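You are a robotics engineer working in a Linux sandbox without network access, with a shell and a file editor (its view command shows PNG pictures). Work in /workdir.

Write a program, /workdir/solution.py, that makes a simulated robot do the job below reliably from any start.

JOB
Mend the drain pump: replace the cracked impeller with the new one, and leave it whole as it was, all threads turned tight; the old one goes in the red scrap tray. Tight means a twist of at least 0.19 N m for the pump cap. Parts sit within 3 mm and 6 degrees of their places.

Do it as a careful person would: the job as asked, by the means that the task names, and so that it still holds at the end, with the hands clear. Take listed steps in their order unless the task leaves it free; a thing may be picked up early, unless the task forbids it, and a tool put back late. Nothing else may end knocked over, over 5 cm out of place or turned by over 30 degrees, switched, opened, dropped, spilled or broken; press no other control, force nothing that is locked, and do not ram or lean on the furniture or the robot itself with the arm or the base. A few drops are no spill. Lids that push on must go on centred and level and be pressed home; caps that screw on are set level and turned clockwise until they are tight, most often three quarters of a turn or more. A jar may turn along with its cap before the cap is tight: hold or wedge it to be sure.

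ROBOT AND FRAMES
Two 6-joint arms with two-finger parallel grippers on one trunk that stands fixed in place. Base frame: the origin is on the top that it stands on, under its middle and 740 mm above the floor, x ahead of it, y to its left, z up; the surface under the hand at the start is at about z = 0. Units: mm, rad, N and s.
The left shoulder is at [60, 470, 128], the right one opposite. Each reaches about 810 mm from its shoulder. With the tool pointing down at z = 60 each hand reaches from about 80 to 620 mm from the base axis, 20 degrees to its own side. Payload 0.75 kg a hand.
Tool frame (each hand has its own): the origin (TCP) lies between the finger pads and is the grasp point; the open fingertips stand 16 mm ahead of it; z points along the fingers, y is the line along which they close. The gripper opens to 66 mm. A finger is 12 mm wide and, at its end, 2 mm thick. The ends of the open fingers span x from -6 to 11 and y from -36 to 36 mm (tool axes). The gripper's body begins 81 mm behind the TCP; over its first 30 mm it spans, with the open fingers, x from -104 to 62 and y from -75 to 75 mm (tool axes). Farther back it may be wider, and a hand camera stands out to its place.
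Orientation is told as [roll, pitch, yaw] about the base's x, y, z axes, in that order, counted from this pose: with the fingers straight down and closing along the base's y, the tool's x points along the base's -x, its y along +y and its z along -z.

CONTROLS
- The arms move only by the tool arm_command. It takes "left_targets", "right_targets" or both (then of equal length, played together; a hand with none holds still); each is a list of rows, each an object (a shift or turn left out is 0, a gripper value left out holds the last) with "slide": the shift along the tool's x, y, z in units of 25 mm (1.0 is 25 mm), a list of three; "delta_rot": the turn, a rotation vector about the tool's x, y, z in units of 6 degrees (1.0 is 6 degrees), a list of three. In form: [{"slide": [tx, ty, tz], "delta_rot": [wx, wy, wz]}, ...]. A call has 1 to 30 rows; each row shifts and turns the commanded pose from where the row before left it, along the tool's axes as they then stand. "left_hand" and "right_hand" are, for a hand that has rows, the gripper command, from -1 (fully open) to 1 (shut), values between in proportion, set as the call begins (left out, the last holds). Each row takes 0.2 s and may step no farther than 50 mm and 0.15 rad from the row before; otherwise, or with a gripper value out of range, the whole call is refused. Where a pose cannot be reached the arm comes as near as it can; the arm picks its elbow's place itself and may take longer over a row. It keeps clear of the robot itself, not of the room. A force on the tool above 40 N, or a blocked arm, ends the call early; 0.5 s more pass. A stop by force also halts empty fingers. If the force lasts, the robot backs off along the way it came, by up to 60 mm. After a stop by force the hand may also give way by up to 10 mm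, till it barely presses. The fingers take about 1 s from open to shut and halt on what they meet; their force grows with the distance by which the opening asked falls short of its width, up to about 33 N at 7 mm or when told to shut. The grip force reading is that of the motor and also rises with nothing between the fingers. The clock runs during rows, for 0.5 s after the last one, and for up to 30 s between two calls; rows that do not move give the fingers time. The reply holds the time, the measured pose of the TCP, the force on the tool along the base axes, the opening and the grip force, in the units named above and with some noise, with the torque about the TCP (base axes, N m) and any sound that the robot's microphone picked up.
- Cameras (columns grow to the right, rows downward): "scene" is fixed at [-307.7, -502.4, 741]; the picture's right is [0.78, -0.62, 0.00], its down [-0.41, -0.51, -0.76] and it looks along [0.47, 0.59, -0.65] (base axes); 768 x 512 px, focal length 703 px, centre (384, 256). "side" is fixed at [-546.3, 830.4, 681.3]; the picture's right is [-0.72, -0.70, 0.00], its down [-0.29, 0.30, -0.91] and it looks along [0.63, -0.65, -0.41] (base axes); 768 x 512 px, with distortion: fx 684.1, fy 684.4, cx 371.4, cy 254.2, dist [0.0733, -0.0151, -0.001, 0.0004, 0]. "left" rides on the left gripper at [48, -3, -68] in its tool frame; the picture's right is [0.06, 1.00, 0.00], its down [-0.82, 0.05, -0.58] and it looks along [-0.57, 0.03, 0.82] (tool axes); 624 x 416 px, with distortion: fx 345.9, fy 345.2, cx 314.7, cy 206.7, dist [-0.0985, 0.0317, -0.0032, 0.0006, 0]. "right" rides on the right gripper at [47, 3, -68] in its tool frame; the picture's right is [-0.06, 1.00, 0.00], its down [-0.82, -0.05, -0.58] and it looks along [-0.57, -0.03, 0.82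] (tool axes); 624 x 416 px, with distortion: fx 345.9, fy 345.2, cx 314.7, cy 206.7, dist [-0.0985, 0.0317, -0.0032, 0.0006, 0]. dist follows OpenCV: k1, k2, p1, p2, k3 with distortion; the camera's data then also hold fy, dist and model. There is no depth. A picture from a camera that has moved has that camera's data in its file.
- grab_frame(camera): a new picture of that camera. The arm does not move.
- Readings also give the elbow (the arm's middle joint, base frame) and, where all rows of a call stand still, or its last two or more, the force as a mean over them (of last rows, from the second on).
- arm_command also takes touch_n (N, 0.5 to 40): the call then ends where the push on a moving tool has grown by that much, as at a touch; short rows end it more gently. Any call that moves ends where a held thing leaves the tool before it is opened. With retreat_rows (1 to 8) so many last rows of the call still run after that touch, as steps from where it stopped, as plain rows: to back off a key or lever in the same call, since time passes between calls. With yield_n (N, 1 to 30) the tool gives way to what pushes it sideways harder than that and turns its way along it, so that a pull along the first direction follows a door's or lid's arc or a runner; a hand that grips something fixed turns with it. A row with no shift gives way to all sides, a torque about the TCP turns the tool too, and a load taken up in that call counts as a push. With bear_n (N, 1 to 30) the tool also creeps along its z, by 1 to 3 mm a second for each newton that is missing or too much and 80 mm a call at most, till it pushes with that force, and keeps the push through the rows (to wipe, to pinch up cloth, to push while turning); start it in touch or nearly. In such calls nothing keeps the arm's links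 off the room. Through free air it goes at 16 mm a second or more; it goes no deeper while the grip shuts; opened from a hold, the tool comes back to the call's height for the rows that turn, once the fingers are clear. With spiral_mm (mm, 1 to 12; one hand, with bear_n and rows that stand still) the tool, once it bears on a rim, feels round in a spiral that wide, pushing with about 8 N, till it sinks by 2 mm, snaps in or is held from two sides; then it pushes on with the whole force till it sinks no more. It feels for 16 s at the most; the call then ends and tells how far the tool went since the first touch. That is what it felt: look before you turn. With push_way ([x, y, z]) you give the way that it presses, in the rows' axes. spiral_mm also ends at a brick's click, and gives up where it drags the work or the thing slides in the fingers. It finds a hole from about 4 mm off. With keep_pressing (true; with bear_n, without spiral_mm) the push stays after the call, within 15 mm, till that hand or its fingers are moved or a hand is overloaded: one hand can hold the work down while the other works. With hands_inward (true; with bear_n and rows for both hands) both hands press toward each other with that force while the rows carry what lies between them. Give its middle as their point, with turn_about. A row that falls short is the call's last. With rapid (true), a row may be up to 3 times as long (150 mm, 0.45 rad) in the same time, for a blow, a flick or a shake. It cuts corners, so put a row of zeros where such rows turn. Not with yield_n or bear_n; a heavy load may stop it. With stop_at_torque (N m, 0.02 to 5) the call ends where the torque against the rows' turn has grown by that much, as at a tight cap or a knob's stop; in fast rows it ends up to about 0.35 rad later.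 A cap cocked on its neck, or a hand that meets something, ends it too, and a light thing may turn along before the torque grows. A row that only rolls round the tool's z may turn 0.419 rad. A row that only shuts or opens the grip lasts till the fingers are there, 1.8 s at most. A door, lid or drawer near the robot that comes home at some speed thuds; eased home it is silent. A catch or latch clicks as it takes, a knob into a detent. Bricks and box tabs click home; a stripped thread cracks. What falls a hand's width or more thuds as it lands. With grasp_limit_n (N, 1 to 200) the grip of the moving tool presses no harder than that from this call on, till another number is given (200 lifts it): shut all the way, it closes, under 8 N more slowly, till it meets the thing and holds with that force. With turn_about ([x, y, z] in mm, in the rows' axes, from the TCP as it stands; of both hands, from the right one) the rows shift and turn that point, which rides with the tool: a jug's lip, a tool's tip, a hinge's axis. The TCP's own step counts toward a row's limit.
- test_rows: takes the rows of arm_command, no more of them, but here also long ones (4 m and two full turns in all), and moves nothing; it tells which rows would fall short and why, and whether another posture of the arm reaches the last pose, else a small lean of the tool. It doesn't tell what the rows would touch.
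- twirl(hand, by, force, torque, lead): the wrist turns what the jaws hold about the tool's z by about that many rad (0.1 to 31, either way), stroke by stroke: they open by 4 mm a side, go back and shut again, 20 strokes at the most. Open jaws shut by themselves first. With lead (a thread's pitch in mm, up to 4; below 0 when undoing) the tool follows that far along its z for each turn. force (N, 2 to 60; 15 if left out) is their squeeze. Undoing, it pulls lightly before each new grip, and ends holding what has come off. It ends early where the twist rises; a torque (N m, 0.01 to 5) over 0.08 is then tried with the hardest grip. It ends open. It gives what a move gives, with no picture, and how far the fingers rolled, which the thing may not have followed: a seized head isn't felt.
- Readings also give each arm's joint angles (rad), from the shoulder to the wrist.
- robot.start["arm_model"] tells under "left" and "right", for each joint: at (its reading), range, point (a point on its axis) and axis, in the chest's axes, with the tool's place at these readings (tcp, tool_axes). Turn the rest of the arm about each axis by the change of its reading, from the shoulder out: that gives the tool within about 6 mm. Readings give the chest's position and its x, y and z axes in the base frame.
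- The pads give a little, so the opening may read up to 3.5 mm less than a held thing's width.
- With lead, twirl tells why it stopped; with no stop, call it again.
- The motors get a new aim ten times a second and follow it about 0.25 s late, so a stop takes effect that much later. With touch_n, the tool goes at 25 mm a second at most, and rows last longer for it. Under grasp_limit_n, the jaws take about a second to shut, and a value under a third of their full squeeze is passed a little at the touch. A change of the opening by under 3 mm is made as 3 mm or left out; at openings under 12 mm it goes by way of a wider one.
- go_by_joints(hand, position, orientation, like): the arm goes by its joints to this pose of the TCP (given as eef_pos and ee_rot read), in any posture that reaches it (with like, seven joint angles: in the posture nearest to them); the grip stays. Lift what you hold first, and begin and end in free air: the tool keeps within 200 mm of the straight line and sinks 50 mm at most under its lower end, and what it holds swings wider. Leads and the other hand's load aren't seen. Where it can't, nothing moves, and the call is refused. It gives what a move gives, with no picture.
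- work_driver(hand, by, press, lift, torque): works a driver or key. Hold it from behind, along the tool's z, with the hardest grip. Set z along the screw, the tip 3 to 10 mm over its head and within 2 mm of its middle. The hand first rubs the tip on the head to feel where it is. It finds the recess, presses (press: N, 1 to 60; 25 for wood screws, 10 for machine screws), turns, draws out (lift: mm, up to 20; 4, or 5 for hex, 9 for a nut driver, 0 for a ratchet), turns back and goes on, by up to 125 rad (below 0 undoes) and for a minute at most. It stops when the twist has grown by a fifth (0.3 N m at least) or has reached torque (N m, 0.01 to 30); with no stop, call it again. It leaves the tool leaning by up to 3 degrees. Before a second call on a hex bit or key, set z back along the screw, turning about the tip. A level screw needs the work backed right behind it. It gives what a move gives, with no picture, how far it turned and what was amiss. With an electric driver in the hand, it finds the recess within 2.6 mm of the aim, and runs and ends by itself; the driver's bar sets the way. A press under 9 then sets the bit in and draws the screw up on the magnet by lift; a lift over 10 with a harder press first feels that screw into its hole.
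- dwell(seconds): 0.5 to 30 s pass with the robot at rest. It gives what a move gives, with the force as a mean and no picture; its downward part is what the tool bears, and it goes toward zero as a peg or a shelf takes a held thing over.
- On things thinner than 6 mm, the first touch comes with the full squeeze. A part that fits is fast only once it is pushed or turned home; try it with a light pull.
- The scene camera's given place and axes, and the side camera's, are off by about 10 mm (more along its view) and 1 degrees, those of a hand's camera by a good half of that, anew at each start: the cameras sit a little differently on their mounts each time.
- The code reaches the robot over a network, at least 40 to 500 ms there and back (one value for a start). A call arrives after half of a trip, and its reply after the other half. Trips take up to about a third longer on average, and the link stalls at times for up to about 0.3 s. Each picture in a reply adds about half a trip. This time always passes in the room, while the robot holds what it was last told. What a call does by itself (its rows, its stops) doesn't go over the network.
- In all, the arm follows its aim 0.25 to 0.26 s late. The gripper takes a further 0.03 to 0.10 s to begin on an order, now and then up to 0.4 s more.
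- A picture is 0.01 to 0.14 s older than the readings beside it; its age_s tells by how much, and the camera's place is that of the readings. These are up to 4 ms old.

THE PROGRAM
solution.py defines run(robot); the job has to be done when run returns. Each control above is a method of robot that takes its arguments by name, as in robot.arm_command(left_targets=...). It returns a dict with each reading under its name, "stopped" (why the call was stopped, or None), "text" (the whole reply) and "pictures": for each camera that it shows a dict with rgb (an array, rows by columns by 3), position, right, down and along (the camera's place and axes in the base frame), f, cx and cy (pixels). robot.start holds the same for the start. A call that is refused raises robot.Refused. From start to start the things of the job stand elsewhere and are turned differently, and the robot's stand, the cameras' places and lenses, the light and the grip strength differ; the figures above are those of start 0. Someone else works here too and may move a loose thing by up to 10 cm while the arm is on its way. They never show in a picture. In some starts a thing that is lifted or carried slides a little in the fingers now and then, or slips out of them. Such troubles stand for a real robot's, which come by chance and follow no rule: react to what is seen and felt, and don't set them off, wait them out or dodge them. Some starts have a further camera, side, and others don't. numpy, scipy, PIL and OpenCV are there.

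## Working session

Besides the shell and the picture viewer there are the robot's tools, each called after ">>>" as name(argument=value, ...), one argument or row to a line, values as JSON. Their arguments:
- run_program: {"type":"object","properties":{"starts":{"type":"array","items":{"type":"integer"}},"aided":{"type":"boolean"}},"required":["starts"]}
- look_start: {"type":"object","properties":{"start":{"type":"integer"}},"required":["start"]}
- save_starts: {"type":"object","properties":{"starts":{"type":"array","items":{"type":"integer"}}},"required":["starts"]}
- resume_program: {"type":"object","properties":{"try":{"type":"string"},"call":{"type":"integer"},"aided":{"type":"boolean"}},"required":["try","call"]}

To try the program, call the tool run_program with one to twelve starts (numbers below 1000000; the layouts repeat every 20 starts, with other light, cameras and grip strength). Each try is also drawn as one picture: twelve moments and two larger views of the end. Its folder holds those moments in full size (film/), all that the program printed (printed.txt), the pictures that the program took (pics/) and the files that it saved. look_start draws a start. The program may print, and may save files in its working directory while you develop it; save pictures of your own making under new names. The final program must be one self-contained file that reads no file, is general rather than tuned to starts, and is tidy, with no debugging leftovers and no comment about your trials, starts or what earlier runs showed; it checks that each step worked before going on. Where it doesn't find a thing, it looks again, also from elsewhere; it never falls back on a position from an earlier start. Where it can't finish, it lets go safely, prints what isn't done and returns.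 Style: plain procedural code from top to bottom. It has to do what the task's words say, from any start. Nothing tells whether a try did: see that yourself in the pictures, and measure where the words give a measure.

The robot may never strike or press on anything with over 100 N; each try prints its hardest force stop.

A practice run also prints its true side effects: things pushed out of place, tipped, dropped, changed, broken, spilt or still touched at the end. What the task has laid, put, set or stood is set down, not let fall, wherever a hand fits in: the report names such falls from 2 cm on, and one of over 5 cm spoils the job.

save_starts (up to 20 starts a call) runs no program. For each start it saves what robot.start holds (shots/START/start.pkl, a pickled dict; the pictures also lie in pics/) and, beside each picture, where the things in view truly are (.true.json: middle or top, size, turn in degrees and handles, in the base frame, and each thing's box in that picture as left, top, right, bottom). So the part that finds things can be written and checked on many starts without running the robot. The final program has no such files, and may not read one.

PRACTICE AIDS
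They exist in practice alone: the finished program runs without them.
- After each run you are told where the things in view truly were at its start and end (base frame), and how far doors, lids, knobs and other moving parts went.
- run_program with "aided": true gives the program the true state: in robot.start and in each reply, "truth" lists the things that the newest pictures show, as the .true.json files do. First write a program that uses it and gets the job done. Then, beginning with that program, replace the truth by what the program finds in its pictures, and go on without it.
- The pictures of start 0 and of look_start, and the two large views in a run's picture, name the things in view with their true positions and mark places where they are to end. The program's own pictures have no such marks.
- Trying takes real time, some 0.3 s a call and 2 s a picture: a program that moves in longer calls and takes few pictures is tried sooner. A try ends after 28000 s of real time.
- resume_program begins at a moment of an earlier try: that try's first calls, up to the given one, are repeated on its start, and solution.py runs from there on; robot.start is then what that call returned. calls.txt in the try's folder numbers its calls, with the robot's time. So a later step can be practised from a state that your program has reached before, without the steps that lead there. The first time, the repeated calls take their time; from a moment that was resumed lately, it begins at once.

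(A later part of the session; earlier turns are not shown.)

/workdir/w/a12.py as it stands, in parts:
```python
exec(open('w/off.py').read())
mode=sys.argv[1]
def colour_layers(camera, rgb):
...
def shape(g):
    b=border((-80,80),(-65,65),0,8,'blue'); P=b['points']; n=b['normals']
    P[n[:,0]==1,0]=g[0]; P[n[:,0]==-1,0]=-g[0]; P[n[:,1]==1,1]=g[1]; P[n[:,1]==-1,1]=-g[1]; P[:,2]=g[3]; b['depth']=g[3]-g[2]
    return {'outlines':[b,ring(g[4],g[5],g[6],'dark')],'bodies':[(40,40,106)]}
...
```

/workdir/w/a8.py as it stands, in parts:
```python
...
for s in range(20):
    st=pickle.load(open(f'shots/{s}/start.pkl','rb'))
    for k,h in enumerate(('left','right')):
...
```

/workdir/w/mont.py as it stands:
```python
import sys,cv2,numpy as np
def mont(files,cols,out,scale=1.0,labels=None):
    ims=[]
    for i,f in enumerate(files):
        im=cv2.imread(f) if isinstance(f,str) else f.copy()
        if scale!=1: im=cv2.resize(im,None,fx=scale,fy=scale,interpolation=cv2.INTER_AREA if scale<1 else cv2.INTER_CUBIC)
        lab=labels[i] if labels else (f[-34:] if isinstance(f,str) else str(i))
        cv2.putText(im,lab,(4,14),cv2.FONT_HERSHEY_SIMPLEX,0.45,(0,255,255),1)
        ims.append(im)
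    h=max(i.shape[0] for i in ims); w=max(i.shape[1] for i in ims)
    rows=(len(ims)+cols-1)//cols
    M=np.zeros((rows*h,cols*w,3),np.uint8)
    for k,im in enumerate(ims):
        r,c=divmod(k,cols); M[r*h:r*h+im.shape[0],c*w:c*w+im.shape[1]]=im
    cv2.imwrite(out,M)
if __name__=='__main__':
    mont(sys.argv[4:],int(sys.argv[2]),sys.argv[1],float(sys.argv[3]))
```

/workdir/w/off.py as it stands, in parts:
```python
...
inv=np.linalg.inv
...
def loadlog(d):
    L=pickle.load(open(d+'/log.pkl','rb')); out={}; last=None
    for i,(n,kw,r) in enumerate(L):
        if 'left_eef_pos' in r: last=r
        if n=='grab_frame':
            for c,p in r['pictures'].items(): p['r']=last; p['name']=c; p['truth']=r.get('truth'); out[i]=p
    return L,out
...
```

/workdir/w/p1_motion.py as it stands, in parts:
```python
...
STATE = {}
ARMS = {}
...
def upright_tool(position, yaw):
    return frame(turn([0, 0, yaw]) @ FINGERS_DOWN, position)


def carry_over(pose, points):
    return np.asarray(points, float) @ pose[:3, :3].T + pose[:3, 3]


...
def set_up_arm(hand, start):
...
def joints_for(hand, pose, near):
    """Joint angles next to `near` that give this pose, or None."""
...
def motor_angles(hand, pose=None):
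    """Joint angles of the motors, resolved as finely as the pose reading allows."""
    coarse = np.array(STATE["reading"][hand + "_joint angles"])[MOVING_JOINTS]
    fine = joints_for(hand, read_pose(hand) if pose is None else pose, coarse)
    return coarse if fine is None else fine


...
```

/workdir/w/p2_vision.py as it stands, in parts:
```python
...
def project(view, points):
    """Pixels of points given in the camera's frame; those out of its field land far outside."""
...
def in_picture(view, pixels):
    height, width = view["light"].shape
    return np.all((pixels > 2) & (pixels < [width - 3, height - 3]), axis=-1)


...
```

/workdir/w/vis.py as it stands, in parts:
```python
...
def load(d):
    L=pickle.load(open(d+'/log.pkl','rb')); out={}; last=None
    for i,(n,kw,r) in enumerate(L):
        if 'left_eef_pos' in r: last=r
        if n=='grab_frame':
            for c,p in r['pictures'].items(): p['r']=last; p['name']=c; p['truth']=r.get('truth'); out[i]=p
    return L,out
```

View /workdir/w/m1.png

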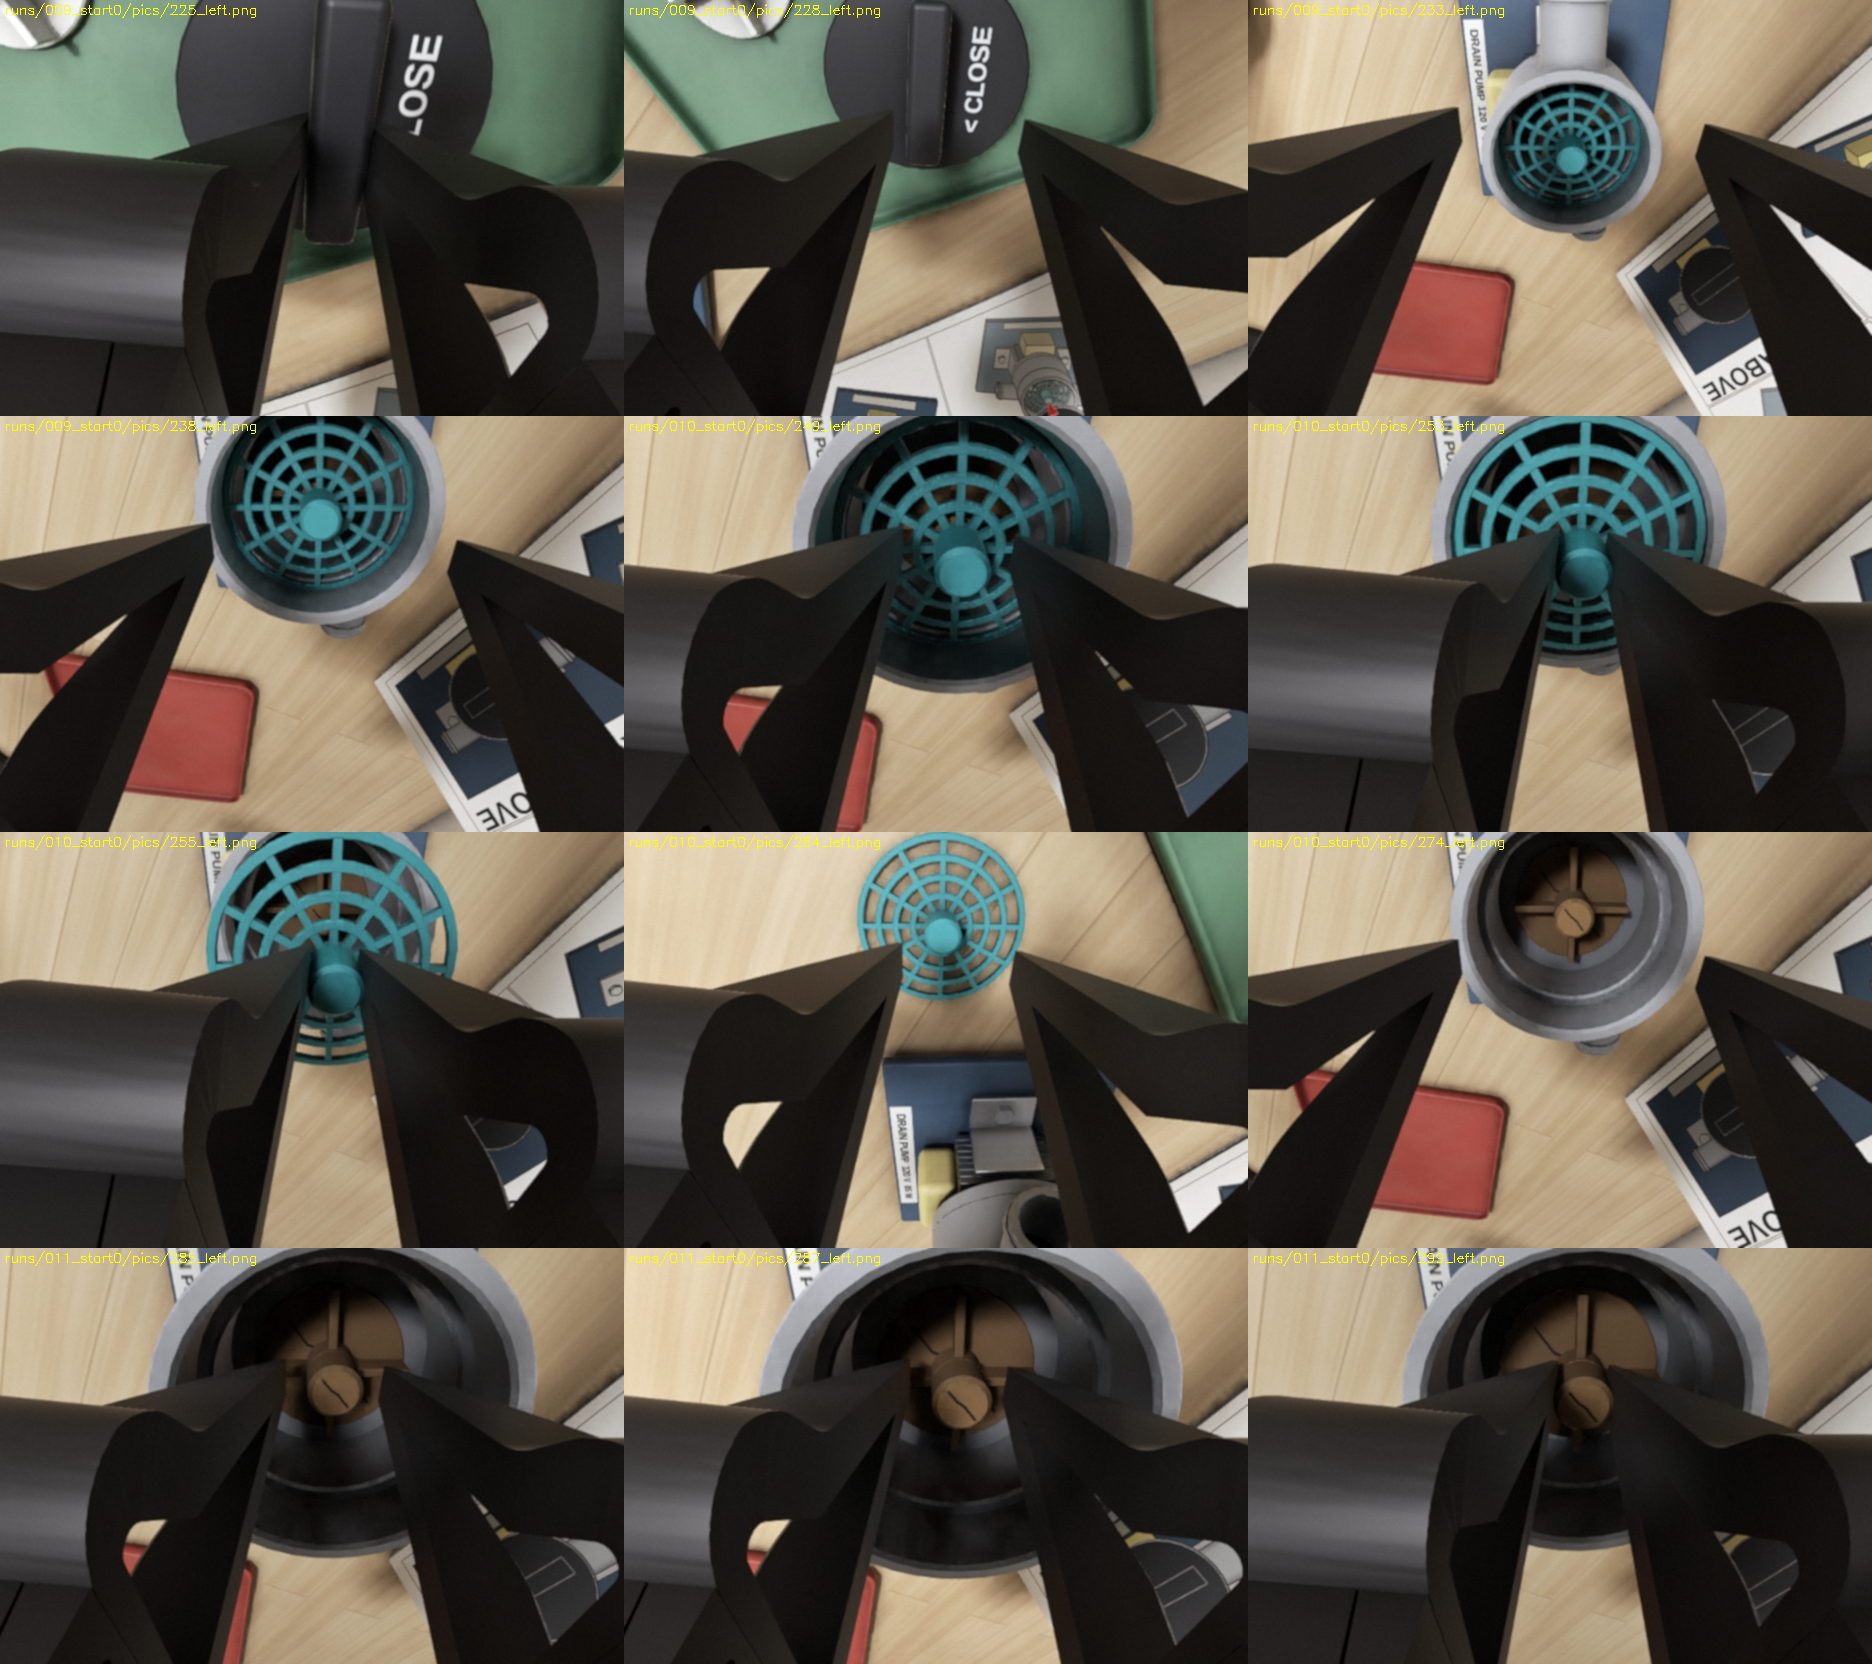

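```bash
cd /workdir; cat > w/a13.py <<'E'
exec(open('w/off.py').read())
import json,glob
def norm(camera,rgb):
    colour_layers(camera,rgb); return (gaussian_filter(rgb.astype(np.float32),(0.6,0.6,0))+1)/WOOD[camera]*[1,.87,.68]
pts={}
def add(name,im,v,C,P):
    U=project(v,carry_over(inv(C),P)); ok=in_picture(v,U); U=U[ok].round().astype(int)
    if len(U): pts.setdefault(name,[]).append(im[U[:,1],U[:,0]])
rng=np.random.default_rng(0)
canvas=np.full((900,900,3),255,np.uint8)
allp=[]
for s in range(20):
    st=pickle.load(open(f'shots/{s}/start.pkl','rb'))
    for cam,p in st['pictures'].items():
        WOOD.clear(); im=norm(cam,p['rgb']); 
        if cam in('scene',): print(s,cam,WOOD[cam].round(),end='; ')
        k=rng.integers(0,im.shape[0]*im.shape[1],4000); allp.append(im.reshape(-1,3)[k])
for f in ['runs/009_start0/pics/233_left.png','runs/010_start0/pics/264_left.png','runs/010_start0/pics/274_left.png','runs/011_start0/pics/319_left.png','runs/012_start1/pics/119_left.png','runs/012_start1/pics/004_left.png','runs/012_start1/pics/123_right.png']:
    WOOD.clear(); im=norm('x',cv2.imread(f)[...,::-1]); k=rng.integers(0,im.shape[0]*im.shape[1],30000); allp.append(im.reshape(-1,3)[k])
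A=np.vstack(allp); S=A.sum(1)+0.1; g=3*(A[:,1]-A[:,0])/S; b=3*(A[:,2]-A[:,0])/S
ok=S>0.6
for x in np.arange(-1.2,1.21,0.2):
    q=int(450+x*350); cv2.line(canvas,(q,0),(q,900),(200,200,200)); cv2.line(canvas,(0,900-q),(900,900-q),(200,200,200)); cv2.putText(canvas,'%.1f'%x,(q,895),0,0.4,(0,0,0)); cv2.putText(canvas,'%.1f'%x,(2,900-q),0,0.4,(0,0,0))
X=np.clip(450+g*350,0,899).astype(int); Y=np.clip(450-b*350,0,899).astype(int)
canvas[Y[ok],X[ok]]=np.clip(A[ok][:,::-1]*200,0,255)
cv2.imwrite('w/m1.png',canvas)
E
python3 w/a13.py
```

```text
0 scene [211. 180. 142.]; 1 scene [158. 144. 120.]; 2 scene [184. 156. 122.]; 3 scene [149. 129. 100.]; 4 scene [180. 159. 125.]; 5 scene [181. 158. 130.]; 6 scene [173. 154. 128.]; 7 scene [202. 176. 137.]; 8 scene [189. 171. 140.]; 9 scene [144. 125. 102.]; 10 scene [150. 126.  99.]; 11 scene [154. 135. 109.]; 12 scene [140. 123.  99.]; 13 scene [157. 133. 106.]; 14 scene [176. 159. 136.]; 15 scene [163. 145. 115.]; 16 scene [176. 155. 123.]; 17 scene [157. 140. 110.]; 18 scene [174. 149. 122.]; 19 scene [143. 130. 101.]; 
```

View /workdir/w/m1.png

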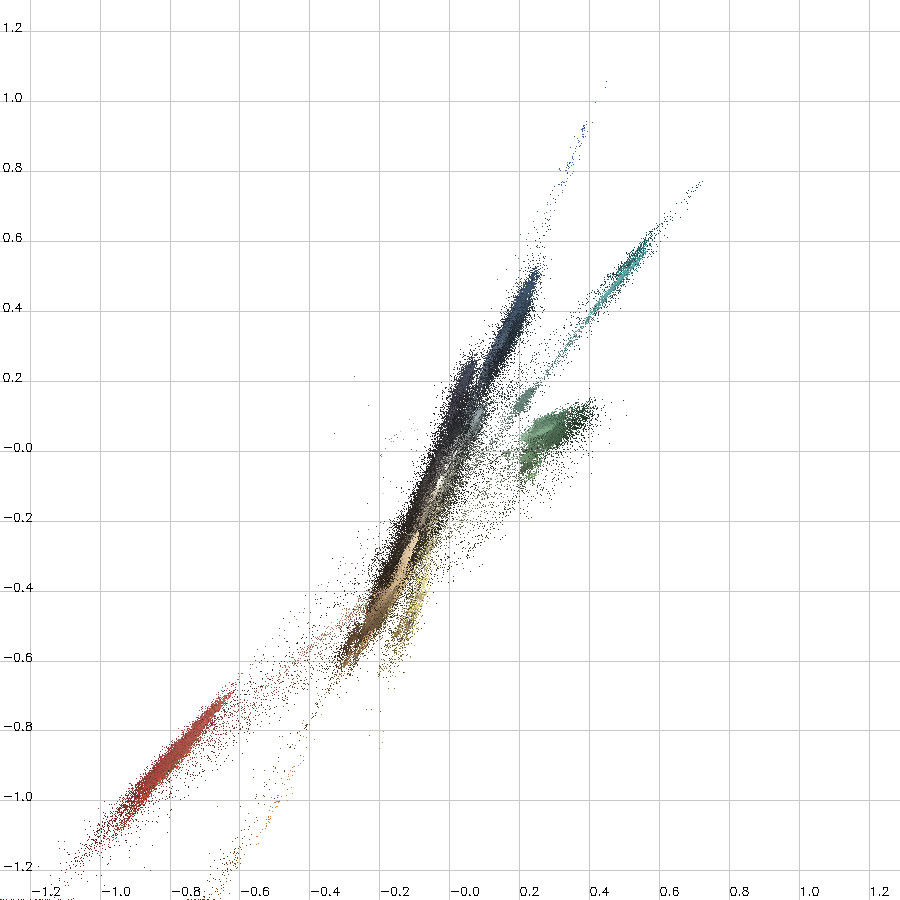

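```bash
cd /workdir; cat > w/a14.py <<'E'
exec(open('w/off.py').read())
import json,glob
st=pickle.load(open('shots/0/start.pkl','rb')); STATE['reading']=st; set_up_arm('left',st); A=ARMS['left']; print(A['range'].T); print(A['points'])
for z in (20,90,170,280):
    q=motor_angles('left'); out=[]
    for r in range(420,60,-20):
        q=joints_for('left',upright_tool([60+r*np.cos(-.7),470+r*np.sin(-.7),z],-.7),q)
        if q is None or (q<A['range'][:,0]).any() or (q>A['range'][:,1]).any(): print(z,'fails at',r,q); break
ims=[]
for s in range(20):
    T={}
    for f in glob.glob(f'shots/{s}/pics/*.true.json'):
        d=json.load(open(f)); d=d if isinstance(d,list) else d.get('things',d)
        for o in d: T[o['name']]=o
    X,Y=np.meshgrid(np.arange(600,-1,-2.),np.arange(500,-451,-2.),indexing='ij')
    def dist(o):
        a=np.radians(o['yaw']); dx=X-o['centre'][0]; dy=Y-o['centre'][1]; u=np.abs(dx*np.cos(a)+dy*np.sin(a))-o['size'][0]/2; v=np.abs(-dx*np.sin(a)+dy*np.cos(a))-o['size'][1]/2
        return np.hypot(np.maximum(u,0),np.maximum(v,0))
    im=np.full(X.shape+(3,),230,np.uint8); cl=np.full(X.shape,1e9)
    for n,c in (('drain pump',(200,80,0)),('red scrap tray',(0,0,200)),('green spares tray',(0,160,0)),('pump leaflet',(120,120,120)),('new impeller',(255,255,255))):
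        if n in T: d=dist(T[n]); im[d==0]=c; cl=np.minimum(cl,d-(30 if n=='pump leaflet' else 0))
    rl=np.hypot(X-60,Y-470); rr=np.hypot(X-60,Y+470); dp=np.hypot(X-T['drain pump']['centre'][0],Y-T['drain pump']['centre'][1])
    base=(np.hypot(X,Y)>130)&(dp>135)&(X>40)
    im[base&(rl>200)&(rl<530)&(cl>54)]=(0,220,220)
    im[base&(rl<560)&(rr<560)&(cl>34)]=(200,0,200)
    ims.append(im)
mont(ims,4,'w/m1.png')
E
python3 w/a14.py
```

```text
[[-3.05 -1.82  0.03 -3.05 -1.83 -3.05]
 [ 3.05  1.22  3.11  3.05  2.2   3.05]]
[[ 60.01 470.22  79.9 ]
 [ 60.01 470.22 127.9 ]
 [131.95 382.05 411.8 ]
 [257.41 228.2  435.9 ]
 [320.14 151.23 448.  ]
 [318.94 152.53 343.2 ]]
```

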